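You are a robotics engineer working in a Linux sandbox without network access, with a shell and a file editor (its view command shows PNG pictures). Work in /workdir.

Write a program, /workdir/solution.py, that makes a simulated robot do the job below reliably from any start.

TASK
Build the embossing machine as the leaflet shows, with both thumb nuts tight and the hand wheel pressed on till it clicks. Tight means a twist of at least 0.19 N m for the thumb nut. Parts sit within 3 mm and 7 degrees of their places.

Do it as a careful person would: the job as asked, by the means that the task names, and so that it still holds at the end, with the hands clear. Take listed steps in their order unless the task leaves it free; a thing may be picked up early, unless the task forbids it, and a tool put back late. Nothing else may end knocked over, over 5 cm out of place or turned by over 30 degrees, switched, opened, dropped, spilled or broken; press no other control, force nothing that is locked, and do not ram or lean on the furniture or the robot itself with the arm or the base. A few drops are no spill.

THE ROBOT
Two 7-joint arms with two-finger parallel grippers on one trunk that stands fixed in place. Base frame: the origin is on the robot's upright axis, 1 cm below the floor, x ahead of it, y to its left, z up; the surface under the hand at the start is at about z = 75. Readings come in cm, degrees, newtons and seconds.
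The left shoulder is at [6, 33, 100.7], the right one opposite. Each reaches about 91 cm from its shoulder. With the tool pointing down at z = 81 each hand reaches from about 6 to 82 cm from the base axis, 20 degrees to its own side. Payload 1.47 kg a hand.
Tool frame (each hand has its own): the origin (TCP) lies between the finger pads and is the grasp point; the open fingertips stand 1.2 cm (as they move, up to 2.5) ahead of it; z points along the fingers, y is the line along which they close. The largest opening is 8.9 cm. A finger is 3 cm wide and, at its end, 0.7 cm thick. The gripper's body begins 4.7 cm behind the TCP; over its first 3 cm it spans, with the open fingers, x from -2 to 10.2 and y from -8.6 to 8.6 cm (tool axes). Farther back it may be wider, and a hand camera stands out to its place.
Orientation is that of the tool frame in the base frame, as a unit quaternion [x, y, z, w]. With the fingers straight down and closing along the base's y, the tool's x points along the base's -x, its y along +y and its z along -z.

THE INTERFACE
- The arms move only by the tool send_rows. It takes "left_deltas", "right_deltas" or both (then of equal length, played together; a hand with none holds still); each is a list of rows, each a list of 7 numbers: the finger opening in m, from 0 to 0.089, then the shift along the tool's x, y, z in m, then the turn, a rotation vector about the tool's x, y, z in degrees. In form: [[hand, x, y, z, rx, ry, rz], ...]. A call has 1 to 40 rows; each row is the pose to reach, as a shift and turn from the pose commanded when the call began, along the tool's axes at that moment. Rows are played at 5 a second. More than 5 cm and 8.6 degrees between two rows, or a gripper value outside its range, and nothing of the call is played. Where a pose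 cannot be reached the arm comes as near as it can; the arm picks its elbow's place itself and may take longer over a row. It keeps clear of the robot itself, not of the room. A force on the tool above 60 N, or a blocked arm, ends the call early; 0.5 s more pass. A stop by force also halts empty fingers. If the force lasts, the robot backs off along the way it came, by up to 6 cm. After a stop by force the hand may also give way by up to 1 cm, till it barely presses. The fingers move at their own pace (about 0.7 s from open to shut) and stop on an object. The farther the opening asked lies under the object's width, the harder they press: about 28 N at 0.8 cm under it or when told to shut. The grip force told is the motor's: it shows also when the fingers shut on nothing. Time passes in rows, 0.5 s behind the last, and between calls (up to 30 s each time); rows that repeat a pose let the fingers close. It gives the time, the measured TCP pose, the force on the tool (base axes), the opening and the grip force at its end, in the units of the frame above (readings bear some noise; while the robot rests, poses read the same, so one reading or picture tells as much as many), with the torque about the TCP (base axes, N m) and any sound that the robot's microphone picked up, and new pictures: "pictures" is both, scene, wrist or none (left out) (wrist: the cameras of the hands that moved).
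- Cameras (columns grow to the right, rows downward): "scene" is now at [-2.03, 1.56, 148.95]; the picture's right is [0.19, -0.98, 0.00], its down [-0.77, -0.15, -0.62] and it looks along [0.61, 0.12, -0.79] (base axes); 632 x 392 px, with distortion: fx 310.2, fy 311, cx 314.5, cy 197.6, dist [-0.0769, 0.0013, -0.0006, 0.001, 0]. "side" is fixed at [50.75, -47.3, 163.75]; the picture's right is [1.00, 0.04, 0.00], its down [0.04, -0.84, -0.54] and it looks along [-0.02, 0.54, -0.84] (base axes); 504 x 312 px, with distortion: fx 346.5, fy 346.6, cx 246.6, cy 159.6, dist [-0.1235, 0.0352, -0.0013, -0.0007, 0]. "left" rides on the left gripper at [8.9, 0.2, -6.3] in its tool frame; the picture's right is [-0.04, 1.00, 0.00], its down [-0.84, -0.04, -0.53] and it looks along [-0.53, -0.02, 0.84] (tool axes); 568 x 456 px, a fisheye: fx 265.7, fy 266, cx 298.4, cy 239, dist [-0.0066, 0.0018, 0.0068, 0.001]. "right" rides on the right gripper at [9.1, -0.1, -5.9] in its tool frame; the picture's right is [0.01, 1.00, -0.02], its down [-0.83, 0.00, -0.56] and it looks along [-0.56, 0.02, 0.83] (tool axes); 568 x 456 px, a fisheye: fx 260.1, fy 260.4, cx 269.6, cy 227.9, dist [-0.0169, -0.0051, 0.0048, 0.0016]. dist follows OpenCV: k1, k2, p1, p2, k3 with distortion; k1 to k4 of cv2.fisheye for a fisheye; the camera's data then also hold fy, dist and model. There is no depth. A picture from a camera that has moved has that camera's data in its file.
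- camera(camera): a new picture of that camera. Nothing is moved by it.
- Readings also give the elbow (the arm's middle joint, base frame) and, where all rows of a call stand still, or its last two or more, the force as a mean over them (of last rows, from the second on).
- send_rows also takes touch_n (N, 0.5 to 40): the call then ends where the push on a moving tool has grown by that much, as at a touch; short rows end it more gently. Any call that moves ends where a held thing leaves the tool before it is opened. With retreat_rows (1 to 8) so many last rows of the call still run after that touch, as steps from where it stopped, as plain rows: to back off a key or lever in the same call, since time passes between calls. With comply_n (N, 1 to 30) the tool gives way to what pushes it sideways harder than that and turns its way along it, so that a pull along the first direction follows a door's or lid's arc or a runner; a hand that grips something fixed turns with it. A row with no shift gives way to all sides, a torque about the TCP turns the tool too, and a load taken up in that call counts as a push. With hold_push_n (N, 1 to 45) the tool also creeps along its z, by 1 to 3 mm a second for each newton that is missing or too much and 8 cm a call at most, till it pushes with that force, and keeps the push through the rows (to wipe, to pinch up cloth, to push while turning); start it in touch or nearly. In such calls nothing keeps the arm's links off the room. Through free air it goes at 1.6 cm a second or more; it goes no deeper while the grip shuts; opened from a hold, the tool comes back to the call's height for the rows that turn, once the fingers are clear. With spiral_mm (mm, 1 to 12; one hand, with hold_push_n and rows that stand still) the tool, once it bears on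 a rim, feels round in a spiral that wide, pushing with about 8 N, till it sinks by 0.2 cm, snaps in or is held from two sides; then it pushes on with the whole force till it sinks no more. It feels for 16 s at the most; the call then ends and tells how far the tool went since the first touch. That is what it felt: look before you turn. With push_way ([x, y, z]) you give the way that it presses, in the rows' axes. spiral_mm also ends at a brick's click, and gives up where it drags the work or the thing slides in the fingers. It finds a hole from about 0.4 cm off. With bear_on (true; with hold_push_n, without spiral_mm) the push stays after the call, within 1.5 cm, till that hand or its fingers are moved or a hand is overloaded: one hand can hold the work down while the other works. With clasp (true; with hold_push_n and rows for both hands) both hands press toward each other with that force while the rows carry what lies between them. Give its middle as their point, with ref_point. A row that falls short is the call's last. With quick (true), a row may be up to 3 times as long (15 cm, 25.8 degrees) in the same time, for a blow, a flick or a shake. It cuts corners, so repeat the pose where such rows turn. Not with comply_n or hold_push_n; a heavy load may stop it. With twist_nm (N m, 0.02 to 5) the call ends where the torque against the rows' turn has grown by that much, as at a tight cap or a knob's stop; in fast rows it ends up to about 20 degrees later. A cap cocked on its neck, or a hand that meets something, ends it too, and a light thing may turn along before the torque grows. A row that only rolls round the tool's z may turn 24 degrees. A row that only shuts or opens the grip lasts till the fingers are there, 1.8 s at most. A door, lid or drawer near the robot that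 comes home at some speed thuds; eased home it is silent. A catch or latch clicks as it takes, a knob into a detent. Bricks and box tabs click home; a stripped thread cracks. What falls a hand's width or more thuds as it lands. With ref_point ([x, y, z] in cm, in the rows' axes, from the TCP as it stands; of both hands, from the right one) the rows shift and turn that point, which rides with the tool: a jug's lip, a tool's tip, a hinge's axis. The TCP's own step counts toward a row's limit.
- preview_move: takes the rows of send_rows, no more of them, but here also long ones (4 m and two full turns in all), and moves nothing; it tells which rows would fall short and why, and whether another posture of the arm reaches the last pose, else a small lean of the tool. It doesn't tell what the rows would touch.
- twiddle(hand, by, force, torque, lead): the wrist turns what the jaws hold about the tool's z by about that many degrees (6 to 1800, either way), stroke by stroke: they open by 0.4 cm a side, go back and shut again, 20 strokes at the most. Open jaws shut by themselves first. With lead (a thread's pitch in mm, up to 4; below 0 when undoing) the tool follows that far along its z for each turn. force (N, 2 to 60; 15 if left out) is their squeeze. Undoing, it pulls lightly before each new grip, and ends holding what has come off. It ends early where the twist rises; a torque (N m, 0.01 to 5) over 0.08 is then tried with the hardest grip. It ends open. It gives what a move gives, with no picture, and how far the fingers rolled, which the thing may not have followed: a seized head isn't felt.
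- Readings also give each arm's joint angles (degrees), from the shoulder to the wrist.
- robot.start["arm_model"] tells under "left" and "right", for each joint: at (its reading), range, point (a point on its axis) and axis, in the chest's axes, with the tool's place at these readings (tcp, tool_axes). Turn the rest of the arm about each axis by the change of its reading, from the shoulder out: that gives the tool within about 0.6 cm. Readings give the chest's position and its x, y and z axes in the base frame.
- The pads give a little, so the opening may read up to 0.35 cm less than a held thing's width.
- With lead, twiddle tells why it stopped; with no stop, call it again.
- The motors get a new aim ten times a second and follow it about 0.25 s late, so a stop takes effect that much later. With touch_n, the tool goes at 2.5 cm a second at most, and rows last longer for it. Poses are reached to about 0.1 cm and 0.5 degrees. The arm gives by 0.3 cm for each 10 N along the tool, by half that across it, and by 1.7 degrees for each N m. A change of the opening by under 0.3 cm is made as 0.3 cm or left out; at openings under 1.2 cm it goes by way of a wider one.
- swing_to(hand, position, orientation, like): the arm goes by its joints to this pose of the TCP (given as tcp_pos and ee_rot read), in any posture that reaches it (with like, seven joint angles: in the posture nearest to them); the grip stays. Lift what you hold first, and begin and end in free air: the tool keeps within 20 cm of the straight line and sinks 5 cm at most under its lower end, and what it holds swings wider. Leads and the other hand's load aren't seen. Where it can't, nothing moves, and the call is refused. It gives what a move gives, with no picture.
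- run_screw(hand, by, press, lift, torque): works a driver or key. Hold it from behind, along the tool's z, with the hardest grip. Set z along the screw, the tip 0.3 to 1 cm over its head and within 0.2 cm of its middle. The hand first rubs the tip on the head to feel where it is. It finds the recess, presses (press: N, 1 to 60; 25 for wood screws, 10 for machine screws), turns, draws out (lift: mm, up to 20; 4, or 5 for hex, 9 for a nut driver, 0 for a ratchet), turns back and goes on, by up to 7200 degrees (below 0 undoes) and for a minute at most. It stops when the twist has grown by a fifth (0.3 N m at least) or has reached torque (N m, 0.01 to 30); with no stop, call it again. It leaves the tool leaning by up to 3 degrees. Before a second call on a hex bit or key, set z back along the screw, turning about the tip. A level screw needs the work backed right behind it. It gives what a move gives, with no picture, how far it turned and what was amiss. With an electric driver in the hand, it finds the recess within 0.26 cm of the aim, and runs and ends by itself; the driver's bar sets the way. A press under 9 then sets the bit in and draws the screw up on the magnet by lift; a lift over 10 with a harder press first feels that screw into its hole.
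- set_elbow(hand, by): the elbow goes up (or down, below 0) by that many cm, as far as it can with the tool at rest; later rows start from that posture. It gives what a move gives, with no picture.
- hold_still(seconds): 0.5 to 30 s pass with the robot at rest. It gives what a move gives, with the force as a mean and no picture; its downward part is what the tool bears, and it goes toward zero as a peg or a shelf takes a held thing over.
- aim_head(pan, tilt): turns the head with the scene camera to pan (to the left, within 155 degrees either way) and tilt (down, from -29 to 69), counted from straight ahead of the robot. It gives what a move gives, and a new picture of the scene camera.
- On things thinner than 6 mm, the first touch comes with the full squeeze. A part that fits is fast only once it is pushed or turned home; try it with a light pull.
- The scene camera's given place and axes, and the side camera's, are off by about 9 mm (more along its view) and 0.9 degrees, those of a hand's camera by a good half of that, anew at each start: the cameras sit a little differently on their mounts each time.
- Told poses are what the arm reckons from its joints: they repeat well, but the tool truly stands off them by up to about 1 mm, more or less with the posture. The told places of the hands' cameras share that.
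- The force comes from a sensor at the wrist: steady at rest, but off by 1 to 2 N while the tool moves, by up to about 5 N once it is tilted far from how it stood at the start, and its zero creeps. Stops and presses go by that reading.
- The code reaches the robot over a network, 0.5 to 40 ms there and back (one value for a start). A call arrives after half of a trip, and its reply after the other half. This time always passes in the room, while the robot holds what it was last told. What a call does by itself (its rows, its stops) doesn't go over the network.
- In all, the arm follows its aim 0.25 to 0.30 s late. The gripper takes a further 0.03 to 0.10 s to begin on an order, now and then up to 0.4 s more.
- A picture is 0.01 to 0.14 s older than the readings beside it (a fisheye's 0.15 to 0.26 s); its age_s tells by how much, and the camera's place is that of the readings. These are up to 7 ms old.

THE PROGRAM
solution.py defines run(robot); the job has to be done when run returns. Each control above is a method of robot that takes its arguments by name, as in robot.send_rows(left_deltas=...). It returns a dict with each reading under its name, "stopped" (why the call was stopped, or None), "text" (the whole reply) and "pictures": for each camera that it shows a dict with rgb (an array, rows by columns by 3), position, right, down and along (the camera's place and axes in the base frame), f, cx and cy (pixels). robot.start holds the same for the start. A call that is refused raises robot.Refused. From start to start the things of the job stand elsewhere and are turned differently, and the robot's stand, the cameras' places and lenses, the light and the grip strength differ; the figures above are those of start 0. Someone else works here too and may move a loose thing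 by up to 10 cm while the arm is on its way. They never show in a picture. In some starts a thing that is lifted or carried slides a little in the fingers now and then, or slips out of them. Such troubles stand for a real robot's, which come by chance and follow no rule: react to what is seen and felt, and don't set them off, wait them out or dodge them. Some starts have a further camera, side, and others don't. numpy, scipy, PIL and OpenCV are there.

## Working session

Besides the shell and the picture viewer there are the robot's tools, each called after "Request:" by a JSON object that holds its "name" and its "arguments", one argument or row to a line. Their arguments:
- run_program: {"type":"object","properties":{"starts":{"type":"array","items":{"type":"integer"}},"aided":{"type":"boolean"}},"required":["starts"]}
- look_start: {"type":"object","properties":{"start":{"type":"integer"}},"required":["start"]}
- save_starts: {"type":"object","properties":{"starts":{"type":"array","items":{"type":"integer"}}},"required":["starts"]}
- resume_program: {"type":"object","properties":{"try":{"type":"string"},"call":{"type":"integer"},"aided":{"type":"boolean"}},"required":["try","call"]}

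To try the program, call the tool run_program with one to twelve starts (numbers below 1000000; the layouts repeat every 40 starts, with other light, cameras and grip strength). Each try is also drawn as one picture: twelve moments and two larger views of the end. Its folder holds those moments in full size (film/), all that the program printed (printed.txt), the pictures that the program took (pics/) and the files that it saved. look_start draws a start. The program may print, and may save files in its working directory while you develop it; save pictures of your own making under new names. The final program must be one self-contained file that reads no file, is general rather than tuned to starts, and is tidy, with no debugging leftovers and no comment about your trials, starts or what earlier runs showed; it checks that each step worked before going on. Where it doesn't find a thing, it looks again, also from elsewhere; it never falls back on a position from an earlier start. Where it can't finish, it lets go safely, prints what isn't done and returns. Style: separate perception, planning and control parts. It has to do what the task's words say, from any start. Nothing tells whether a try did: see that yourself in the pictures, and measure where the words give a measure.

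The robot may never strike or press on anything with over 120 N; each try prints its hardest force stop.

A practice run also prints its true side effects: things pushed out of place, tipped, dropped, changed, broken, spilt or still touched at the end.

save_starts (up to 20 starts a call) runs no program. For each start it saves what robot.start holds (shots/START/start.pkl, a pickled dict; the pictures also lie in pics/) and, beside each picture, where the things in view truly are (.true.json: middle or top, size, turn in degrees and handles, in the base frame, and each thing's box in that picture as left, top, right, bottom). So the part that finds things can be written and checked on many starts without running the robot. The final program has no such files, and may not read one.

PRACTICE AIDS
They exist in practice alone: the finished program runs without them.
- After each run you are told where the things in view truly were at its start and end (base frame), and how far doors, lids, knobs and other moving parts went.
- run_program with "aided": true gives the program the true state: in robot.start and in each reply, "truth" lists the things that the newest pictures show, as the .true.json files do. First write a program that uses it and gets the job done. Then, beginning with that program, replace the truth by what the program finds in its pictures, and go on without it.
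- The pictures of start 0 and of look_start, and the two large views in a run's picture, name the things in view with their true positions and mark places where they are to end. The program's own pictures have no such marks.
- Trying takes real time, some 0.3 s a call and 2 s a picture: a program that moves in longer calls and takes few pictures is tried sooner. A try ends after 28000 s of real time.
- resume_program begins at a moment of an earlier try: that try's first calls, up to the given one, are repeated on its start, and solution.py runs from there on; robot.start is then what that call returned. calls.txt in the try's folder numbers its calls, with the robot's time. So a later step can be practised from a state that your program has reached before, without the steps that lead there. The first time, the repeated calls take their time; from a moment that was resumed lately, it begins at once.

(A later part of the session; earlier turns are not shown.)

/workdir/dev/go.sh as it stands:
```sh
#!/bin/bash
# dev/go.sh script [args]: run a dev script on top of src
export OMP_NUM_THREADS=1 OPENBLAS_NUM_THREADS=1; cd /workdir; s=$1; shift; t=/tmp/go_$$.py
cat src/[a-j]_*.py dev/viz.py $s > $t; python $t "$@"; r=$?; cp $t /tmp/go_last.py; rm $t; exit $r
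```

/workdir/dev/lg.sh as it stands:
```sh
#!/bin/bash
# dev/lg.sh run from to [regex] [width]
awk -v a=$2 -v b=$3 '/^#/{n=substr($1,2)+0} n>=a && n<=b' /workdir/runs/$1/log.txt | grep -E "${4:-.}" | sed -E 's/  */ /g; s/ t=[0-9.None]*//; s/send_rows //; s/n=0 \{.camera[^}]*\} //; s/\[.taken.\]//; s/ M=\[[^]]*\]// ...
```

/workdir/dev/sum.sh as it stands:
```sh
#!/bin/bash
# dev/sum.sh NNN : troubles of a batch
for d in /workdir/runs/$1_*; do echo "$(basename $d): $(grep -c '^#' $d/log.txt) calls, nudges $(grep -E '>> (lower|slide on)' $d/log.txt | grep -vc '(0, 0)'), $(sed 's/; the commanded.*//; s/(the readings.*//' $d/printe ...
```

Request:
{"name": "run_program", "arguments": {
  "starts": [7,22,0,2,24,25,27,28,29,30],
  "aided": true
}}

```text
start 7: the program ran to its end; ended at 1822 s after 873 calls; force stops 0; side effects: none; picture: runs/027_start7/film.png
truly, at the start (base frame, cm): long roller middle [50.3, 41.3, 75.6], turned -30.0 degrees; short roller middle [56.1, 38.8, 75.6], turned -30.0 degrees; top bridge middle [58.1, 30.0, 75.1], turned 55.0 degrees; bearing block middle [48.8, -6.1, 74.0], turned -21.0 degrees; bearing block middle [58.6, -7.9, 74.5], turned 78.0 degrees; bearing block middle [52.9, -22.1, 74.5], turned -88.0 degrees; bearing block middle [58.0, -15.8, 74.5], turned 96.0 degrees; feed platform middle [62.8, -11.1, 75.5], turned -56.0 degrees; feed platform middle [69.1, -23.4, 75.2], turned 64.0 degrees; thumb nut middle [60.5, -21.6, 74.3], turned -18.0 degrees; thumb nut middle [56.7, -25.5, 74.3], turned 58.0 degrees; hand wheel middle [53.1, -12.1, 76.7], turned 109.0 degrees; embosser frame middle [54.4, 13.7, 78.6], turned -118.0 degrees; roller board middle [56.9, 38.0, 74.1], turned -120.0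 degrees; fittings board middle [58.0, -16.0, 75.5], turned -71.0 degrees
truly, at the end (base frame, cm): long roller middle [52.2, 11.3, 77.4], turned -29.0 degrees; short roller middle [52.5, 12.0, 80.2], turned -29.0 degrees; top bridge middle [52.4, 11.7, 83.8], turned -119.0 degrees; bearing block middle [54.8, 16.1, 78.8], turned 63.0 degrees; bearing block middle [50.1, 7.5, 81.6], turned -117.0 degrees; bearing block middle [54.8, 16.1, 81.6], turned 61.0 degrees; bearing block middle [50.1, 7.5, 78.8], turned -118.0 degrees; feed platform middle [48.0, 14.3, 76.6], turned -119.0 degrees; feed platform middle [57.0, 9.3, 76.6], turned 62.0 degrees; thumb nut middle [53.5, 17.1, 83.9], turned -166.0 degrees; thumb nut middle [51.4, 6.5, 83.9], turned 27.0 degrees; hand wheel middle [59.8, -12.1, 75.0], turned -142.0 degrees
upper bearing block at the gear end: the left arm did not arrive: stopped in row 18 (left hand): the held thing left the tool; the commanded pose is now the measured one
upper bearing block at the wheel end: the right arm did not arrive: stopped in row 8 (right hand): the held thing left the tool; the commanded pose is now the measured one
front feed platform: the right arm did not arrive: stopped in row 5 (right hand): the held thing left the tool; the commanded pose is now the measured one
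hand wheel: the wheel is not where it was
hand wheel: there is no way to take the hand wheel to its place
hand wheel: there is no way to take the hand wheel to its place
hand wheel: there is no way to take the hand wheel to its place
hand wheel: there is no way to take the hand wheel to its place
hand wheel: there is no way to take the hand wheel to its place
hand wheel: there is no way to take the hand wheel to its place
hand wheel: there is no way to take the hand wheel to its place
hand wheel: there is no way to take the hand wheel to its place
hand wheel: there is no way to take the hand wheel to its place
hand wheel: there is no way to take the hand wheel to its place
hand wheel: there is no way to take the hand wheel to its place
Not done: hand wheel

start 22: the program ran to its end; ended at 14176 s after 9642 calls; force stops 0; side effects: none; picture: runs/027_start22/film.png
truly, at the start (base frame, cm): long roller middle [57.7, 30.0, 75.9], turned -7.0 degrees; short roller middle [63.8, 30.0, 75.9], turned -7.0 degrees; top bridge middle [72.0, 26.4, 75.8], turned 78.0 degrees; bearing block middle [53.4, -25.0, 74.3], turned 179.0 degrees; bearing block middle [58.2, -15.6, 74.8], turned -22.0 degrees; bearing block middle [58.7, -25.3, 74.8], turned -116.0 degrees; bearing block middle [66.8, -32.3, 74.8], turned 53.0 degrees; feed platform middle [72.2, -18.6, 75.8], turned -123.0 degrees; feed platform middle [72.1, -30.3, 75.8], turned 115.0 degrees; thumb nut middle [64.9, -28.4, 74.6], turned -107.0 degrees; thumb nut middle [56.2, -32.1, 74.6], turned 134.0 degrees; hand wheel middle [63.8, -19.2, 77.0], turned 82.0 degrees; embosser frame middle [69.3, 9.5, 78.8], turned -108.0 degrees; fittings board middle [66.6, -24.7, 75.8],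 turned -96.0 degrees; roller board middle [64.8, 29.6, 74.4], turned -97.0 degrees
truly, at the end (base frame, cm): long roller middle [57.0, -1.2, 77.6], turned -37.0 degrees; short roller middle [57.4, -0.7, 80.4], turned -37.0 degrees; top bridge middle [57.3, -0.9, 83.9], turned -127.0 degrees; bearing block middle [54.5, -4.5, 81.7], turned -127.0 degrees; bearing block middle [54.5, -4.5, 79.0], turned -127.0 degrees; feed platform middle [72.2, -18.6, 75.8], turned -123.0 degrees; feed platform middle [72.1, -30.3, 75.8], turned 115.0 degrees; thumb nut middle [59.1, 4.2, 84.0], turned -123.0 degrees; thumb nut middle [55.5, -5.8, 84.0], turned 161.0 degrees; hand wheel middle [63.8, -19.2, 77.0], turned 83.0 degrees
thumb nut at the gear end: the nut does not tighten
thumb nut at the gear end: the nut does not tighten
thumb nut at the gear end: the nut does not tighten
thumb nut at the gear end: the nut does not tighten
thumb nut at the wheel end: the nut does not tighten
thumb nut at the wheel end: the nut does not tighten
thumb nut at the wheel end: the fingers missed the nut
thumb nut at the wheel end: the nut does not tighten
thumb nut at the wheel end: the nut does not tighten
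thumb nut at the wheel end: the nut does not tighten
thumb nut at the wheel end: the nut does not tighten
thumb nut at the wheel end: the nut does not tighten
thumb nut at the wheel end: the nut does not tighten
thumb nut at the wheel end: the nut does not tighten
thumb nut at the wheel end: the nut does not tighten
thumb nut at the wheel end: the nut does not tighten
Not done: thumb nut at the wheel end, rear feed platform, front feed platform, hand wheel

start 0: the program ran to its end; ended at 1799 s after 853 calls; force stops 0; side effects: none; picture: runs/027_start0/film.png
truly, at the start (base frame, cm): long roller middle [42.2, 40.1, 77.6], turned 3.0 degrees; short roller middle [48.6, 41.1, 77.6], turned 3.0 degrees; top bridge middle [58.4, 42.2, 77.6], turned -129.0 degrees; bearing block middle [50.4, -4.0, 76.5], turned 172.0 degrees; bearing block middle [46.9, -12.7, 76.5], turned 24.0 degrees; bearing block middle [55.3, -19.9, 76.5], turned -116.0 degrees; bearing block middle [46.0, -18.9, 76.5], turned 107.0 degrees; feed platform middle [62.5, -10.6, 77.5], turned 122.0 degrees; feed platform middle [62.5, -22.6, 77.5], turned -104.0 degrees; thumb nut middle [50.6, -13.7, 76.3], turned -143.0 degrees; thumb nut middle [50.3, -23.6, 76.3], turned -153.0 degrees; hand wheel middle [54.0, -9.0, 78.8], turned 77.0 degrees; roller board middle [49.8, 40.9, 76.1], turned -87.0 degrees; embosser frame middle [62.7, 18.7, 80.8], turned -130.0 degrees; fittings board middle [56.1, -15.1, 77.5], turned -103.0 degrees
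truly, at the end (base frame, cm): long roller middle [49.5, 11.7, 79.5], turned 142.0 degrees; short roller middle [50.0, 12.4, 82.4], turned 142.0 degrees; top bridge middle [49.9, 12.1, 86.2], turned 52.0 degrees; bearing block middle [46.7, 8.2, 83.9], turned -128.0 degrees; bearing block middle [53.0, 16.1, 81.0], turned 52.0 degrees; bearing block middle [52.9, 16.2, 83.9], turned 51.0 degrees; bearing block middle [46.7, 8.2, 81.0], turned -128.0 degrees; feed platform middle [45.5, 15.5, 78.7], turned -128.0 degrees; feed platform middle [54.0, 8.9, 78.7], turned -128.0 degrees; thumb nut middle [47.8, 6.9, 86.3], turned 144.0 degrees; thumb nut middle [51.8, 17.4, 86.3], turned 129.0 degrees; hand wheel middle [39.7, 2.5, 77.1], turned -23.0 degrees; roller board middle [49.7, 40.9, 76.1], turned -87.0 degrees
upper bearing block at the wheel end: the right arm did not arrive: stopped in row 8 (right hand): the held thing left the tool; the commanded pose is now the measured one
hand wheel: the right arm does not reach
hand wheel: the right arm does not reach
hand wheel: the right arm does not reach
hand wheel: the right arm does not reach
hand wheel: the fingers met something on their way to the wheel
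hand wheel: there is no way to take the hand wheel to its place
hand wheel: there is no way to take the hand wheel to its place
hand wheel: there is no way to take the hand wheel to its place
hand wheel: there is no way to take the hand wheel to its place
hand wheel: there is no way to take the hand wheel to its place
hand wheel: there is no way to take the hand wheel to its place
hand wheel: there is no way to take the hand wheel to its place
Not done: hand wheel

start 2: the program ran to its end; ended at 1181 s after 556 calls; force stops 0; side effects: none; picture: runs/027_start2/film.png
truly, at the start (base frame, cm): long roller middle [54.4, 11.5, 77.1], turned 165.0 degrees; short roller middle [61.0, 10.5, 77.1], turned 165.0 degrees; top bridge middle [68.3, 1.4, 76.6], turned 74.0 degrees; bearing block middle [49.3, -32.6, 76.0], turned -147.0 degrees; bearing block middle [42.5, -33.0, 76.0], turned -79.0 degrees; bearing block middle [52.1, -50.3, 76.0], turned -118.0 degrees; bearing block middle [47.6, -51.1, 76.0], turned -87.0 degrees; feed platform middle [57.3, -37.4, 77.0], turned -90.0 degrees; feed platform middle [58.7, -49.3, 77.0], turned 82.0 degrees; thumb nut middle [53.0, -45.8, 75.7], turned 130.0 degrees; thumb nut middle [44.9, -48.6, 75.7], turned -13.0 degrees; hand wheel middle [48.1, -37.2, 78.3], turned 86.0 degrees; embosser frame middle [56.6, -12.8, 80.3], turned -122.0 degrees; fittings board middle [51.2, -43.0, 77.0], turned -94.0 degrees; roller board middle [61.8, 10.0, 75.5], turned -105.0 degrees; embosser leaflet middle [85.8, -16.0, 87.6], turned -109.0 degrees
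truly, at the end (base frame, cm): long roller middle [56.3, -13.2, 79.0], turned 149.0 degrees; short roller middle [56.7, -12.6, 82.0], turned 149.0 degrees; top bridge middle [56.6, -12.8, 85.8], turned -122.0 degrees; bearing block middle [59.3, -8.4, 80.5], turned 58.0 degrees; bearing block middle [53.9, -17.1, 80.5], turned -121.0 degrees; bearing block middle [59.3, -8.4, 83.5], turned 58.0 degrees; bearing block middle [53.9, -17.2, 83.5], turned -121.0 degrees; feed platform middle [61.2, -15.7, 78.2], turned -122.0 degrees; feed platform middle [51.9, -10.0, 78.2], turned -121.0 degrees; thumb nut middle [55.1, -18.4, 85.9], turned -124.0 degrees; thumb nut middle [57.9, -7.3, 85.9], turned 46.0 degrees; hand wheel middle [52.0, -20.3, 79.0], turned 148.0 degrees; fittings board middle [51.5, -42.8, 77.0], turned -93.0 degrees
The machine is built.

start 24: the program ran to its end; ended at 1679 s after 805 calls; force stops 0; side effects: none; picture: runs/027_start24/film.png
truly, at the start (base frame, cm): long roller middle [57.9, 11.0, 76.4], turned -11.0 degrees; short roller middle [64.9, 10.4, 76.4], turned 169.0 degrees; top bridge middle [72.7, 0.5, 75.7], turned 138.0 degrees; bearing block middle [51.7, -27.9, 75.2], turned -157.0 degrees; bearing block middle [50.2, -33.6, 75.2], turned 0.0 degrees; bearing block middle [47.5, -38.3, 75.2], turned -11.0 degrees; bearing block middle [53.5, -47.8, 75.2], turned 32.0 degrees; feed platform middle [64.0, -34.9, 76.3], turned 89.0 degrees; feed platform middle [61.7, -46.7, 76.3], turned 42.0 degrees; thumb nut middle [53.1, -39.9, 75.0], turned -92.0 degrees; thumb nut middle [49.1, -48.2, 75.0], turned 116.0 degrees; hand wheel middle [55.5, -33.8, 77.6], turned 69.0 degrees; roller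 board middle [65.7, 9.9, 74.8], turned -101.0 degrees; embosser frame middle [64.5, -19.2, 79.7], turned -105.0 degrees; fittings board middle [56.8, -40.3, 76.3], turned -111.0 degrees
truly, at the end (base frame, cm): long roller middle [58.0, -15.5, 78.3], turned -33.0 degrees; short roller middle [58.3, -14.9, 81.3], turned 147.0 degrees; top bridge middle [58.2, -15.1, 85.3], turned -123.0 degrees; bearing block middle [55.4, -19.5, 79.8], turned -125.0 degrees; bearing block middle [61.1, -10.7, 82.8], turned 57.0 degrees; bearing block middle [61.1, -10.7, 79.8], turned 57.0 degrees; bearing block middle [55.4, -19.4, 82.8], turned -124.0 degrees; feed platform middle [53.5, -12.1, 77.5], turned 57.0 degrees; feed platform middle [62.9, -18.1, 77.5], turned 57.0 degrees; thumb nut middle [59.8, -9.5, 85.4], turned 133.0 degrees; thumb nut middle [56.7, -20.7, 85.4], turned 136.0 degrees; hand wheel middle [53.3, -22.5, 78.3], turned 146.0 degrees
lower bearing block at the wheel end: the part slipped out of the fingers
rear feed platform: the right arm did not arrive: stopped in row 9 (right hand): the held thing left the tool; the commanded pose is now the measured one
front feed platform: the front feed platform does not go in
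front feed platform: the platform is not where it was
The machine is built.

start 25: the program ran to its end; ended at 1373 s after 639 calls; force stops 0; side effects: none; picture: runs/027_start25/film.png
truly, at the start (base frame, cm): long roller middle [62.2, 26.5, 76.0], turned -167.0 degrees; short roller middle [68.9, 28.8, 76.0], turned -167.0 degrees; top bridge middle [77.9, 32.7, 75.9], turned 29.0 degrees; bearing block middle [62.5, -30.8, 74.8], turned 169.0 degrees; bearing block middle [73.9, -27.9, 74.8], turned 149.0 degrees; bearing block middle [65.4, -34.5, 74.8], turned 94.0 degrees; bearing block middle [66.4, -40.0, 74.8], turned -147.0 degrees; feed platform middle [75.5, -19.2, 75.9], turned 64.0 degrees; feed platform middle [79.1, -32.0, 75.9], turned -112.0 degrees; thumb nut middle [70.3, -29.7, 74.6], turned 25.0 degrees; thumb nut middle [70.8, -38.1, 74.6], turned 85.0 degrees; hand wheel middle [66.4, -23.1, 77.3], turned 113.0 degrees; embosser frame middle [72.0, 1.3, 79.5], turned -57.0 degrees; roller board middle [69.9, 28.8, 74.4], turned -77.0 degrees
truly, at the end (base frame, cm): long roller middle [65.9, -0.4, 78.1], turned 160.0 degrees; short roller middle [66.2, 0.4, 81.2], turned 160.0 degrees; top bridge middle [66.1, 0.0, 85.4], turned -110.0 degrees; bearing block middle [68.0, 5.3, 82.8], turned 71.0 degrees; bearing block middle [64.2, -5.1, 82.8], turned -110.0 degrees; bearing block middle [68.0, 5.3, 79.7], turned 70.0 degrees; bearing block middle [64.2, -5.0, 79.7], turned -110.0 degrees; feed platform middle [71.6, -1.9, 77.2], turned -110.0 degrees; feed platform middle [60.7, 2.1, 77.2], turned -110.0 degrees; thumb nut middle [66.3, 6.2, 85.5], turned 97.0 degrees; thumb nut middle [65.8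, -6.0, 85.5], turned -88.0 degrees; hand wheel middle [62.9, -8.6, 78.1], turned -20.0 degrees
The machine is built.

start 27: the program ran to its end; ended at 1404 s after 685 calls; force stops 0; side effects: none; picture: runs/027_start27/film.png
truly, at the start (base frame, cm): long roller middle [54.2, 21.5, 76.5], turned 175.0 degrees; short roller middle [60.7, 21.2, 76.5], turned 174.0 degrees; top bridge middle [70.1, 23.5, 76.5], turned 53.0 degrees; bearing block middle [56.5, -23.5, 75.4], turned -9.0 degrees; bearing block middle [49.6, -23.7, 75.4], turned -152.0 degrees; bearing block middle [59.2, -32.3, 75.4], turned 96.0 degrees; bearing block middle [47.4, -39.8, 75.4], turned 133.0 degrees; feed platform middle [62.8, -26.1, 76.5], turned 155.0 degrees; feed platform middle [63.3, -37.3, 76.5], turned 65.0 degrees; thumb nut middle [49.7, -33.9, 75.2], turned -113.0 degrees; thumb nut middle [55.9, -35.9, 75.2], turned 23.0 degrees; hand wheel middle [52.9, -26.9, 77.7], turned 95.0 degrees; roller board middle [61.6, 21.3, 75.0], turned -95.0 degrees; embosser frame middle [64.6, -1.3, 79.7], turned -72.0 degrees; fittings board middle [56.8, -32.0, 76.5], turned -85.0 degrees
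truly, at the end (base frame, cm): long roller middle [59.2, -2.8, 78.4], turned -179.0 degrees; short roller middle [59.2, -2.1, 81.4], turned -179.0 degrees; top bridge middle [59.2, -2.5, 85.1], turned -88.0 degrees; bearing block middle [59.1, 2.7, 82.8], turned 91.0 degrees; bearing block middle [59.3, -7.4, 82.8], turned -90.0 degrees; bearing block middle [59.3, -7.3, 79.9], turned -92.0 degrees; bearing block middle [59.1, 2.7, 79.9], turned 90.0 degrees; feed platform middle [64.6, -2.3, 77.6], turned 91.0 degrees; feed platform middle [53.8, -2.6, 77.6], turned -89.0 degrees; thumb nut middle [57.4, 2.9, 85.2], turned -17.0 degrees; thumb nut middle [61.0, -7.8, 85.2], turned -49.0 degrees; hand wheel middle [59.3, -11.0, 78.4], turned -180.0 degrees
The machine is built.

start 28: the program ran to its end; ended at 1595 s after 781 calls; force stops 0; side effects: none; picture: runs/027_start28/film.png
truly, at the start (base frame, cm): long roller middle [61.5, 33.7, 77.1], turned -5.0 degrees; short roller middle [67.9, 33.9, 77.1], turned -5.0 degrees; top bridge middle [76.0, 34.6, 77.0], turned 87.0 degrees; bearing block middle [54.2, -10.8, 75.4], turned 76.0 degrees; bearing block middle [54.6, -17.1, 75.4], turned -101.0 degrees; bearing block middle [67.9, -23.9, 76.0], turned -70.0 degrees; feed platform middle [71.3, -14.0, 77.0], turned 102.0 degrees; feed platform middle [73.0, -24.0, 77.0], turned 96.0 degrees; thumb nut middle [67.2, -20.7, 75.8], turned 115.0 degrees; thumb nut middle [61.8, -25.5, 75.8], turned 20.0 degrees; hand wheel middle [63.3, -13.7, 78.2], turned 95.0 degrees; embosser frame middle [69.0, 4.5, 80.2], turned -65.0 degrees; fittings board middle [67.2, -18.7, 77.0], turned -85.0 degrees; roller board middle [69.0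, 33.6, 75.6], turned -95.0 degrees
truly, at the end (base frame, cm): long roller middle [56.1, 4.6, 78.9], turned -2.0 degrees; short roller middle [56.1, 5.4, 81.8], turned -2.0 degrees; top bridge middle [56.1, 5.0, 85.5], turned -93.0 degrees; bearing block middle [56.3, 10.0, 80.4], turned 90.0 degrees; bearing block middle [56.3, 10.1, 83.2], turned 88.0 degrees; bearing block middle [55.9, 0.2, 80.4], turned -92.0 degrees; feed platform middle [50.8, 5.3, 78.2], turned 88.0 degrees; feed platform middle [61.4, 4.8, 78.2], turned -93.0 degrees; thumb nut middle [57.6, -0.3, 85.6], turned -102.0 degrees; thumb nut middle [54.7, 10.4, 85.6], turned -171.0 degrees; hand wheel middle [55.8, -3.3, 78.9], turned 0.0 degrees
upper bearing block at the gear end: the block is not where it was
The machine is built.

start 29: the program ran to its end; ended at 1238 s after 585 calls; force stops 0; side effects: none; picture: runs/027_start29/film.png
truly, at the start (base frame, cm): long roller middle [51.2, 34.1, 76.2], turned -7.0 degrees; short roller middle [57.6, 34.1, 76.2], turned -7.0 degrees; top bridge middle [67.1, 35.0, 76.2], turned 69.0 degrees; bearing block middle [62.2, -8.3, 75.1], turned 29.0 degrees; bearing block middle [54.1, -16.8, 75.1], turned 101.0 degrees; bearing block middle [55.2, -21.1, 75.1], turned 129.0 degrees; bearing block middle [55.6, -24.6, 75.1], turned 18.0 degrees; feed platform middle [67.2, -13.3, 76.1], turned -178.0 degrees; feed platform middle [68.8, -21.3, 76.1], turned -33.0 degrees; thumb nut middle [60.2, -19.9, 74.9], turned 144.0 degrees; thumb nut middle [59.7, -24.4, 74.9], turned 83.0 degrees; hand wheel middle [58.6, -13.3, 77.4], turned 96.0 degrees; fittings board middle [62.6, -18.3, 76.1], turned -84.0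 degrees; embosser frame middle [62.4, 9.5, 79.3], turned -97.0 degrees; roller board middle [58.6, 33.7, 74.7], turned -97.0 degrees
truly, at the end (base frame, cm): long roller middle [54.9, 7.8, 78.1], turned -13.0 degrees; short roller middle [55.1, 8.5, 80.9], turned -13.0 degrees; top bridge middle [55.0, 8.2, 84.6], turned -102.0 degrees; bearing block middle [53.9, 3.5, 82.3], turned -102.0 degrees; bearing block middle [56.1, 13.1, 79.5], turned 77.0 degrees; bearing block middle [56.0, 13.1, 82.3], turned 78.0 degrees; bearing block middle [53.9, 3.5, 79.5], turned -102.0 degrees; feed platform middle [49.9, 9.4, 77.3], turned -102.0 degrees; feed platform middle [60.1, 7.1, 77.3], turned -103.0 degrees; thumb nut middle [55.4, 2.7, 84.7], turned 4.0 degrees; thumb nut middle [54.5, 13.7, 84.7], turned -81.0 degrees; hand wheel middle [53.1, 0.1, 78.1], turned -13.0 degrees
thumb nut at the gear end: the nut is not where it was
hand wheel: the wheel is not where it was
The machine is built.

start 30: the program ran to its end; ended at 1319 s after 677 calls; force stops 0; side effects: none; picture: runs/027_start30/film.png
truly, at the start (base frame, cm): long roller middle [51.9, 18.4, 76.8], turned 171.0 degrees; short roller middle [58.9, 18.1, 76.8], turned 171.0 degrees; top bridge middle [68.0, 17.7, 76.8], turned -107.0 degrees; bearing block middle [43.0, -24.0, 75.6], turned -87.0 degrees; bearing block middle [40.5, -28.3, 75.6], turned 14.0 degrees; bearing block middle [38.9, -42.3, 75.6], turned -41.0 degrees; bearing block middle [51.0, -43.6, 75.6], turned -51.0 degrees; feed platform middle [56.9, -29.1, 76.7], turned -167.0 degrees; feed platform middle [58.1, -39.3, 76.7], turned -53.0 degrees; thumb nut middle [40.1, -38.7, 75.4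], turned 12.0 degrees; thumb nut middle [49.9, -37.9, 75.4], turned 73.0 degrees; hand wheel middle [46.7, -28.0, 78.1], turned 81.0 degrees; embosser frame middle [57.3, -8.6, 80.2], turned -138.0 degrees; roller board middle [59.8, 17.7, 75.2], turned -99.0 degrees; fittings board middle [49.4, -34.4, 76.7], turned -99.0 degrees; embosser leaflet middle [85.1, -10.3, 87.2], turned -90.0 degrees
truly, at the end (base frame, cm): long roller middle [57.7, -9.2, 78.8], turned 142.0 degrees; short roller middle [58.2, -8.6, 82.0], turned 142.0 degrees; top bridge middle [58.0, -8.8, 86.0], turned -128.0 degrees; bearing block middle [54.7, -13.0, 80.4], turned -128.0 degrees; bearing block middle [61.4, -4.5, 83.5], turned 52.0 degrees; bearing block middle [54.7, -13.0, 83.5], turned -126.0 degrees; bearing block middle [61.3, -4.4, 80.4], turned 53.0 degrees; feed platform middle [53.3, -5.2, 78.0], turned 52.0 degrees; feed platform middle [62.5, -12.4, 78.0], turned -128.0 degrees; thumb nut middle [55.8, -14.5, 86.1], turned -129.0 degrees; thumb nut middle [60.0, -3.1, 86.1], turned -21.0 degrees; hand wheel middle [52.3, -16.0, 78.8], turned 142.0 degrees; fittings board middle [49.4, -34.4, 76.7], turned -99.0 degrees
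The machine is built.
```

```bash
cd /workdir; dev/sum.sh 027 60 | cut -c1-260; grep -n "=====" runs/027_start7/log.txt | tail -14 | head -4; dev/lg.sh 027_start7 755 800 '>>' 170 | tail -12; cat dev/ov.py
```

```text
027_start0: 853 calls, nudges 0, upper bearing block at the wheel end: the right arm did not |4 hand wheel: the right arm does not reach|hand wheel: the fingers met something on their way to the wh|7 hand wheel: there is no way to take the hand wheel to its |N
027_start2: 556 calls, nudges 0, The machine is built.|
027_start22: 9642 calls, nudges 0, 4 thumb nut at the gear end: the nut does not tighten|2 thumb nut at the wheel end: the nut does not tighten|thumb nut at the wheel end: the fingers missed the nut|9 thumb nut at the wheel end: the nut does not tighten|Not do
027_start24: 805 calls, nudges 46, lower bearing block at the wheel end: the part slipped out o|rear feed platform: the right arm did not arrive: stopped in|front feed platform: the front feed platform does not go in|front feed platform: the platform is not wh
027_start25: 639 calls, nudges 1, The machine is built.|
027_start27: 685 calls, nudges 0, The machine is built.|
027_start28: 781 calls, nudges 23, upper bearing block at the gear end: the block is not where |The machine is built.|
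027_start29: 585 calls, nudges 1, thumb nut at the gear end: the nut is not where it was|hand wheel: the wheel is not where it was|The machine is built.|
027_start30: 677 calls, nudges 1, The machine is built.|
027_start7: 873 calls, nudges 0, upper bearing block at the gear end: the left arm did not ar|upper bearing block at the wheel end: the right arm did not |front feed platform: the right arm did not arrive: stopped i|hand wheel: the wheel is not where it was|11
1034:>> ===== front feed platform hover call 805 cpu 156
1043:>> ===== hand wheel call 810 cpu 156
1050:>> ===== hand wheel call 814 cpu 157
1073:>> ===== hand wheel call 832 cpu 171
>> found platform [(0.17, 90, [66.6, -34.6, 75.4])]
>> found platform [(0.09, 90, [61.2, -33.6, 75.4])]
>> found platform [(0.07, 90, [70.2, -24.9, 76.9])]
>> found platform [(0.11, 0, [36.8, 2.0, 75.0])]
>> found platform [(0.64, 90, [67.2, -37.3, 75.4])]
>> sight platform 0.61 0.51 [ 0.02 -0.03 -0.03 0.81 -0.1 -0.11] e [ 0. -0.06 0.01] yaw 0.5 tilt 90
>> sight platform 0.51 0.47 [ 0.01 0. 0.01 -0. 0.13 -0. ] e [-0. -0.07 0.01] yaw 0.3 tilt 90
>> tight way 0.8 2.37 1.26
# dev/go.sh dev/ov.py run idx [cols size]: logged views with the state known at the next view drawn in
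R=records(sys.argv[1]); idx=eval(sys.argv[2]); cols=int(sys.argv[3]) if len(sys.argv)>3 else 3; size=int(sys.argv[4]) if len(sys.argv)>4 else 560; ims=[]
for i in idx:
    v=mkview(R[i]); st=R[i]['state']; bs=[]
    if st:
        w=unpack(st); bs=w.things()
        if v.tool is not None and st['arms'][v.tag]['load']: l=Body(*st['arms'][v.tag]['load']); bs=[l.at(v.tool@l.pose)]+bs
    im=np.ascontiguousarray(draw(v,bs,size,focus='all',dots=len(sys.argv)<6)[size//10:-size//10]); cv2.putText(im,str(i),(5,20),0,.7,(0,255,0),2); ims.append(im)
save(tile(ims,cols))
```

```bash
cd /workdir && grep -n "=====" runs/027_start22/log.txt | cut -c1-100 | sed -n 12,24p; grep -E '^>> (stroke|sits|lower|frame|TROUBLE|=====|load)' runs/027_start22/log.txt | awk '/thumb nut at the gear end hover/{f=1} f' | sed -E 's/ +/ /g' | head -100 | cut -c1-130
```

```text
271:>> ===== upper bearing block at the wheel end hover call 194 cpu 50
280:>> ===== top bridge call 199 cpu 51
305:>> ===== top bridge hover call 217 cpu 53
314:>> ===== thumb nut at the gear end call 222 cpu 53
340:>> ===== thumb nut at the gear end hover call 241 cpu 55
1085:>> ===== thumb nut at the gear end call 840 cpu 75
1844:>> ===== thumb nut at the gear end call 1445 cpu 97
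2603:>> ===== thumb nut at the gear end call 2050 cpu 119
3362:>> ===== thumb nut at the gear end call 2655 cpu 140
3403:>> ===== thumb nut at the wheel end call 2685 cpu 142
3427:>> ===== thumb nut at the wheel end hover call 2702 cpu 143
4144:>> ===== thumb nut at the wheel end call 3287 cpu 157
4903:>> ===== thumb nut at the wheel end call 3892 cpu 181
>> ===== thumb nut at the gear end hover call 241 cpu 55
>> lower (0, 0) [-0.05 -0.04 0.63]
>> frame 0.8 [ 0.03 0.03 -0.01 0. 0. -0.06] true-est [-0.18 -0.19 0.05] yaw 0.1 tilt 0
>> sits 0.64 [-0.03 -0.05 0.58] [ 0.41 0.06 18.17] true-est [-0.18 -0.15 0.78] yaw 39.1 tilt 0
>> stroke 0 49 90 [0.07 0.03 0.02] [ -5.6 121.8] 2.32 [1. 3.1 2.4] False
>> stroke 0 45 90 [0.05 0.02 0.03] [ -8.8 120.8] 2.32 [0.1 0.4 2.4] False
>> stroke 0 46 90 [0.2 0.09 0.03] [-10.9 119.7] 2.32 [0.1 3.9 2.4] False
>> stroke 0 45 90 [0.18 0.08 0.03] [-12.3 119.6] 2.32 [0.2 3.3 2.3] False
>> stroke 0 45 90 [0.09 0.03 0.02] [-13.2 118.9] 2.32 [0.2 2.1 3.2] False
>> stroke 0 45 90 [0.1 0.07 0.04] [-13.7 119.2] 2.32 [0. 1.4 3.1] False
>> stroke 0 45 90 [0.16 0.1 0.04] [-13.9 119. ] 2.32 [-3.2 0. 3.3] False
>> stroke 0 46 90 [0.03 0.02 0.02] [-14.3 118.7] 2.32 [0.9 2.7 2.4] False
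>> stroke 0 45 90 [0.11 0.04 0.03] [-14.5 118.6] 2.32 [-0.5 2.3 3.2] False
>> stroke 0 45 112 [ 0.04 -0.02 -0.01] [ 12.6 -29.8] 2.32 [0.4 0.3 1.1] True
>> frame 0.84 [-0.1 -0.11 -0.02 0. 0. 0.22] true-est [-0.07 -0.09 0.07] yaw -0.1 tilt 0
>> stroke 1 67 107 [0.06 0.15 0.3 ] [ 13.3 -34.7] 2.52 [-1.7 -0.8 8.4] False
>> frame 0.86 [ 0.08 0.04 -0.01 0. 0. -0.05] true-est [-0.15 -0.13 0.08] yaw -0.1 tilt 0
>> stroke 0 62 85 [ 0.03 -0.01 0.05] [ 16.8 -54.8] 2.32 [-0.5 -0.3 1.5] True
>> frame 0.8 [-0.07 -0.11 -0. 0. 0. 0.04] true-est [-0.08 -0.02 0.08] yaw -0.1 tilt 0
>> stroke 1 85 89 [0.04 0.01 0.05] [ 16. -51.] 2.35 [0.7 0.3 0.4] True
>> frame 0.83 [ 0.04 -0.01 0. 0. 0. 0.03] true-est [-0.12 -0.01 0.08] yaw -0.2 tilt 0
>> stroke 1 44 84 [0.01 0.11 0.37] [ 16.7 -55.8] 2.35 [-1.2 -0.4 7.5] False
>> frame 0.82 [ 0. 0.06 -0. 0. 0. -0.04] true-est [-0.12 -0.06 0.08] yaw -0.1 tilt 0
>> stroke 0 85 87 [0.02 0. 0.02] [ 16.1 -53.4] 2.32 [0.2 0.2 0.7] True
>> frame 0.79 [ 0. -0.02 0. 0. 0. 0.05] true-est [-0.13 -0.04 0.08] yaw -0.2 tilt 0
>> stroke 1 87 90 [0.01 0. 0.03] [ 15.8 -50.8] 2.35 [-0.4 -0.3 1.2] True
>> frame 0.8 [-0.01 -0.04 -0. 0. 0. 0.17] true-est [-0.12 -0.01 0.08] yaw -0.3 tilt 0
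>> stroke 1 44 85 [-0.06 0.08 0.42] [ 16.5 -55.4] 2.35 [-1.5 -1.3 7.9] False
>> frame 0.8 [-0.01 0.01 -0. 0. 0. 0.03] true-est [-0.1 -0.02 0.09] yaw -0.4 tilt 0
>> stroke 0 85 88 [0.02 0. 0.02] [ 15.9 -52.3] 2.32 [ 0. -0.5 1.1] True
>> frame 0.8 [ 0.02 -0.01 0. 0. 0. 0.09] true-est [-0.1 -0.1 0.09] yaw -0.5 tilt 0
>> stroke 1 44 84 [-0.01 0.07 0.45] [ 16.6 -56.8] 2.41 [-2.4 -1.3 6.3] False
>> frame 0.79 [-0.01 -0.01 -0. 0. 0. 0. ] true-est [-0.09 -0.09 0.09] yaw -0.5 tilt 0
>> stroke 0 84 90 [0.01 0.01 0.02] [ 15.6 -50.7] 2.32 [1.1 0.2 0.3] True
>> frame 0.78 [-0. -0.01 -0. 0. 0. 0.07] true-est [-0.09 -0.08 0.09] yaw -0.5 tilt 0
>> stroke 1 45 85 [-0.03 0.05 0.46] [ 16.1 -55. ] 2.41 [-1.6 -1.1 7.3] False
>> frame 0.78 [-0.02 -0.02 -0. 0. 0. 0.01] true-est [-0.07 -0.05 0.09] yaw -0.5 tilt 0
>> stroke 0 85 92 [0.04 0.01 0.02] [ 15.1 -49.1] 2.35 [0.4 0.2 0.5] True
>> frame 0.8 [ 0.02 -0. -0. 0. 0. 0.09] true-est [-0.09 -0.05 0.1 ] yaw 0.4 tilt 0
>> stroke 1 47 49 [-0.03 -0. 0.04] [ 22.2 -89.2] 2.35 [-0.2 0.3 1.4] True
>> frame 0.8 [ 0.05 0.04 -0. 0. 0. 0.1 ] true-est [-0.14 -0.09 0.1 ] yaw 0.3 tilt 0
>> stroke 1 49 89 [-0.12 -0.01 0.46] [ 15.6 -52. ] 2.35 [-4.1 -1.6 7.4] False
>> frame 0.76 [-0.02 -0.05 0.01 0. 0. 0.04] true-est [-0.12 -0.04 0.09] yaw 0.2 tilt 0
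>> stroke 0 44 46 [0.01 0.01 0.01] [ 22.8 -92.1] 2.32 [-0.3 1. 0.3] True
>> frame 0.82 [-0. 0.02 -0.01 0. 0. 0.18] true-est [-0.12 -0.06 0.1 ] yaw 0.1 tilt 0
>> stroke 1 46 49 [-0.02 -0.01 0.03] [ 22.2 -89.8] 2.35 [-0.3 0.4 1. ] True
>> frame 0.8 [ 0.04 -0.04 -0. 0. 0. 0.1 ] true-est [-0.16 -0.01 0.11] yaw -0.0 tilt 0
>> stroke 1 49 89 [-0.01 0.06 0.43] [ 15.6 -52.5] 2.35 [-0.4 0.7 7. ] False
>> frame 0.83 [-0.05 -0.01 0. 0. 0. -0.06] true-est [-0.09 -0.1 0.11] yaw 0.0 tilt 0
>> stroke 0 45 46 [ 0.06 -0. 0.01] [ 22.8 -92.4] 2.32 [-0.6 1.6 0.7] True
>> frame 0.83 [ 0.05 0.01 -0. 0. 0. 0.18] true-est [-0.14 -0.11 0.11] yaw -0.2 tilt 0
>> stroke 1 47 52 [-0.06 -0. 0.09] [ 21.5 -86.6] 2.41 [-0.6 0.1 1.1] True
>> frame 0.78 [ 0.01 0.01 -0. 0. 0. 0.05] true-est [-0.16 -0.12 0.11] yaw -0.2 tilt 0
>> stroke 1 52 92 [-0.09 -0.01 0.4 ] [ 14.7 -49.3] 2.32 [-1.4 0. 8.5] False
>> frame 0.78 [-0.01 -0.03 0.01 0. 0. -0.16] true-est [-0.14 -0.09 0.1 ] yaw -0.1 tilt 0
>> stroke 0 47 49 [0.01 0. 0.01] [ 22.1 -90.3] 2.32 [-0.1 1.5 0.3] True
>> frame 0.81 [ 0.01 0.03 -0.01 0. 0. 0.22] true-est [-0.15 -0.12 0.11] yaw -0.3 tilt 0
>> stroke 1 49 54 [-0.03 -0.01 0.06] [ 21.4 -85.7] 2.41 [-0.6 0.1 0.5] True
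>> frame 0.78 [0. 0.06 0.01 0. 0. 0.01] true-est [-0.16 -0.18 0.1 ] yaw -0.3 tilt 0
>> stroke 1 53 94 [-0.01 -0.01 0.4 ] [ 14.4 -48.3] 2.32 [-3.2 -1.7 7.8] False
>> frame 0.76 [-0.01 -0.1 0.01 0. 0. -0.1 ] true-est [-0.15 -0.07 0.09] yaw -0.2 tilt 0
>> stroke 0 49 50 [-0.03 -0.01 0.03] [ 22.1 -89.2] 2.32 [ 1.6 2.1 -0.1] True
>> frame 0.8 [ 0.06 -0.02 -0.01 0. 0. 0.33] true-est [-0.11 -0.02 0.1 ] yaw -0.5 tilt 0
>> stroke 1 51 91 [-0.01 0.04 0.48] [ 15. -50.9] 2.41 [-3.2 -0.6 7.5] False
>> frame 0.77 [ 0.08 0.02 0.01 0. 0. -0.06] true-est [-0.17 -0.14 0.09] yaw 0.5 tilt 0
>> stroke 0 46 51 [-0.08 -0.01 0.05] [ 21.8 -88.3] 2.32 [1.3 0.4 0.3] True
>> frame 0.8 [-0.07 -0.05 -0.01 0. 0. 0.32] true-est [-0.09 -0.09 0.09] yaw 0.2 tilt 0
>> stroke 1 52 54 [0. 0. 0.04] [ 21.2 -85.3] 2.35 [0. 0.6 0.7] True
>> frame 0.8 [ 0.02 0.01 -0.01 0. 0. 0.05] true-est [-0.11 -0.09 0.1 ] yaw 0.2 tilt 0
>> stroke 1 54 95 [-0.15 -0.07 0.42] [ 14.4 -47.9] 2.35 [-2.2 -1. 7.9] False
>> frame 0.76 [-0.03 -0.03 0. 0. 0. -0.07] true-est [-0.08 -0.06 0.1 ] yaw 0.2 tilt 0
>> stroke 0 50 52 [0.04 0. 0.02] [ 21.6 -87.4] 2.32 [ 1.6 1.5 -0.1] True
>> frame 0.8 [ 0.04 0.01 -0. 0. 0. 0.32] true-est [-0.12 -0.07 0.1 ] yaw -0.1 tilt 0
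>> stroke 1 52 54 [-0.01 0. 0.04] [ 21.3 -85.9] 2.35 [0.6 1.1 0.2] True
>> frame 0.79 [ 0.01 -0.03 -0. 0. 0. -0.06] true-est [-0.13 -0.05 0.1 ] yaw -0.0 tilt 0
>> stroke 1 54 95 [0.02 0.04 0.49] [ 14.4 -47.9] 2.35 [-0.6 0.6 6.7] False
>> frame 0.74 [-0.04 0.01 0.01 0. 0. -0.1 ] true-est [-0.1 -0.06 0.1 ] yaw 0.1 tilt 0
>> stroke 0 49 53 [-0.03 -0. 0.03] [ 21.4 -87. ] 2.32 [0.2 0. 0.8] True
>> frame 0.8 [ 0.04 -0.02 -0. 0. 0. 0.21] true-est [-0.14 -0.04 0.1 ] yaw -0.1 tilt 0
>> stroke 1 53 94 [-0.03 0.07 0.48] [ 14.6 -49. ] 2.41 [-0.2 1. 7.1] False
>> frame 0.75 [ 0. 0. 0.01 0. 0. -0.11] true-est [-0.14 -0.04 0.09] yaw -0.0 tilt 0
>> stroke 0 48 55 [0.03 0.01 0.05] [ 21.3 -85.5] 2.35 [ 1. -0.5 0.2] True
>> frame 0.79 [ 0.02 0.01 -0. 0. 0. 0.08] true-est [-0.16 -0.05 0.1 ] yaw -0.1 tilt 0
>> stroke 1 55 56 [-0.03 0. 0.03] [ 21. -84.1] 2.35 [-0.5 -0.6 1.1] True
>> frame 0.79 [-0.02 -0.01 -0. 0. 0. 0.03] true-est [-0.15 -0.04 0.1 ] yaw -0.2 tilt 0
>> stroke 1 56 96 [-0.05 0.04 0.47] [ 14.2 -46.5] 2.35 [-0.8 0.9 6.9] False
>> frame 0.76 [-0.03 -0.02 0.01 0. 0. 0.05] true-est [-0.11 -0.02 0.09] yaw -0.2 tilt 0
>> stroke 0 51 54 [-0.11 0.01 0.04] [ 21.5 -86.5] 2.32 [ 1. -0.7 0.6] True
>> frame 0.78 [ 0.06 -0.02 -0.01 0. 0. 0.16] true-est [-0.15 -0.1 0.1 ] yaw -0.4 tilt 0
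>> stroke 1 54 56 [-0.05 -0. 0.03] [ 21.2 -84.3] 2.35 [1.2 2.4 0.2] True
>> frame 0.78 [-0.01 -0.01 -0. 0. 0. 0.01] true-est [-0.14 -0.09 0.1 ] yaw -0.4 tilt 0
>> stroke 1 56 97 [-0.01 0.08 0.47] [ 14.1 -46.2] 2.35 [-1.1 0.7 6.9] False
>> frame 0.8 [-0.01 0.04 0.01 0. 0. -0.11] true-est [-0.14 -0.12 0.09] yaw -0.3 tilt 0
>> stroke 0 51 55 [-0.04 -0.01 0.04] [ 21.2 -85.2] 2.32 [0.6 0.4 0.4] True
>> frame 0.8 [-0.02 -0.03 -0. 0. 0. 0.17] true-est [-0.12 -0.09 0.1 ] yaw -0.4 tilt 0
>> stroke 1 55 95 [-0.03 0.03 0.47] [ 14.5 -47.6] 2.41 [-2.5 -0.3 7.7] False
>> frame 0.76 [ 0.01 -0.01 0. 0. 0. 0.01] true-est [-0.13 -0.08 0.09] yaw -0.5 tilt 0
>> stroke 0 50 56 [-0.05 -0.01 0.03] [ 21.1 -84.3] 2.32 [2. 1.1 0. ] True
>> frame 0.81 [0.04 0.01 0. 0. 0. 0.05] true-est [-0.17 -0.09 0.09] yaw -0.5 tilt 0
>> stroke 1 56 97 [-0.02 0.06 0.43] [ 14.1 -46.4] 2.41 [-2.1 0.3 7.5] False
```

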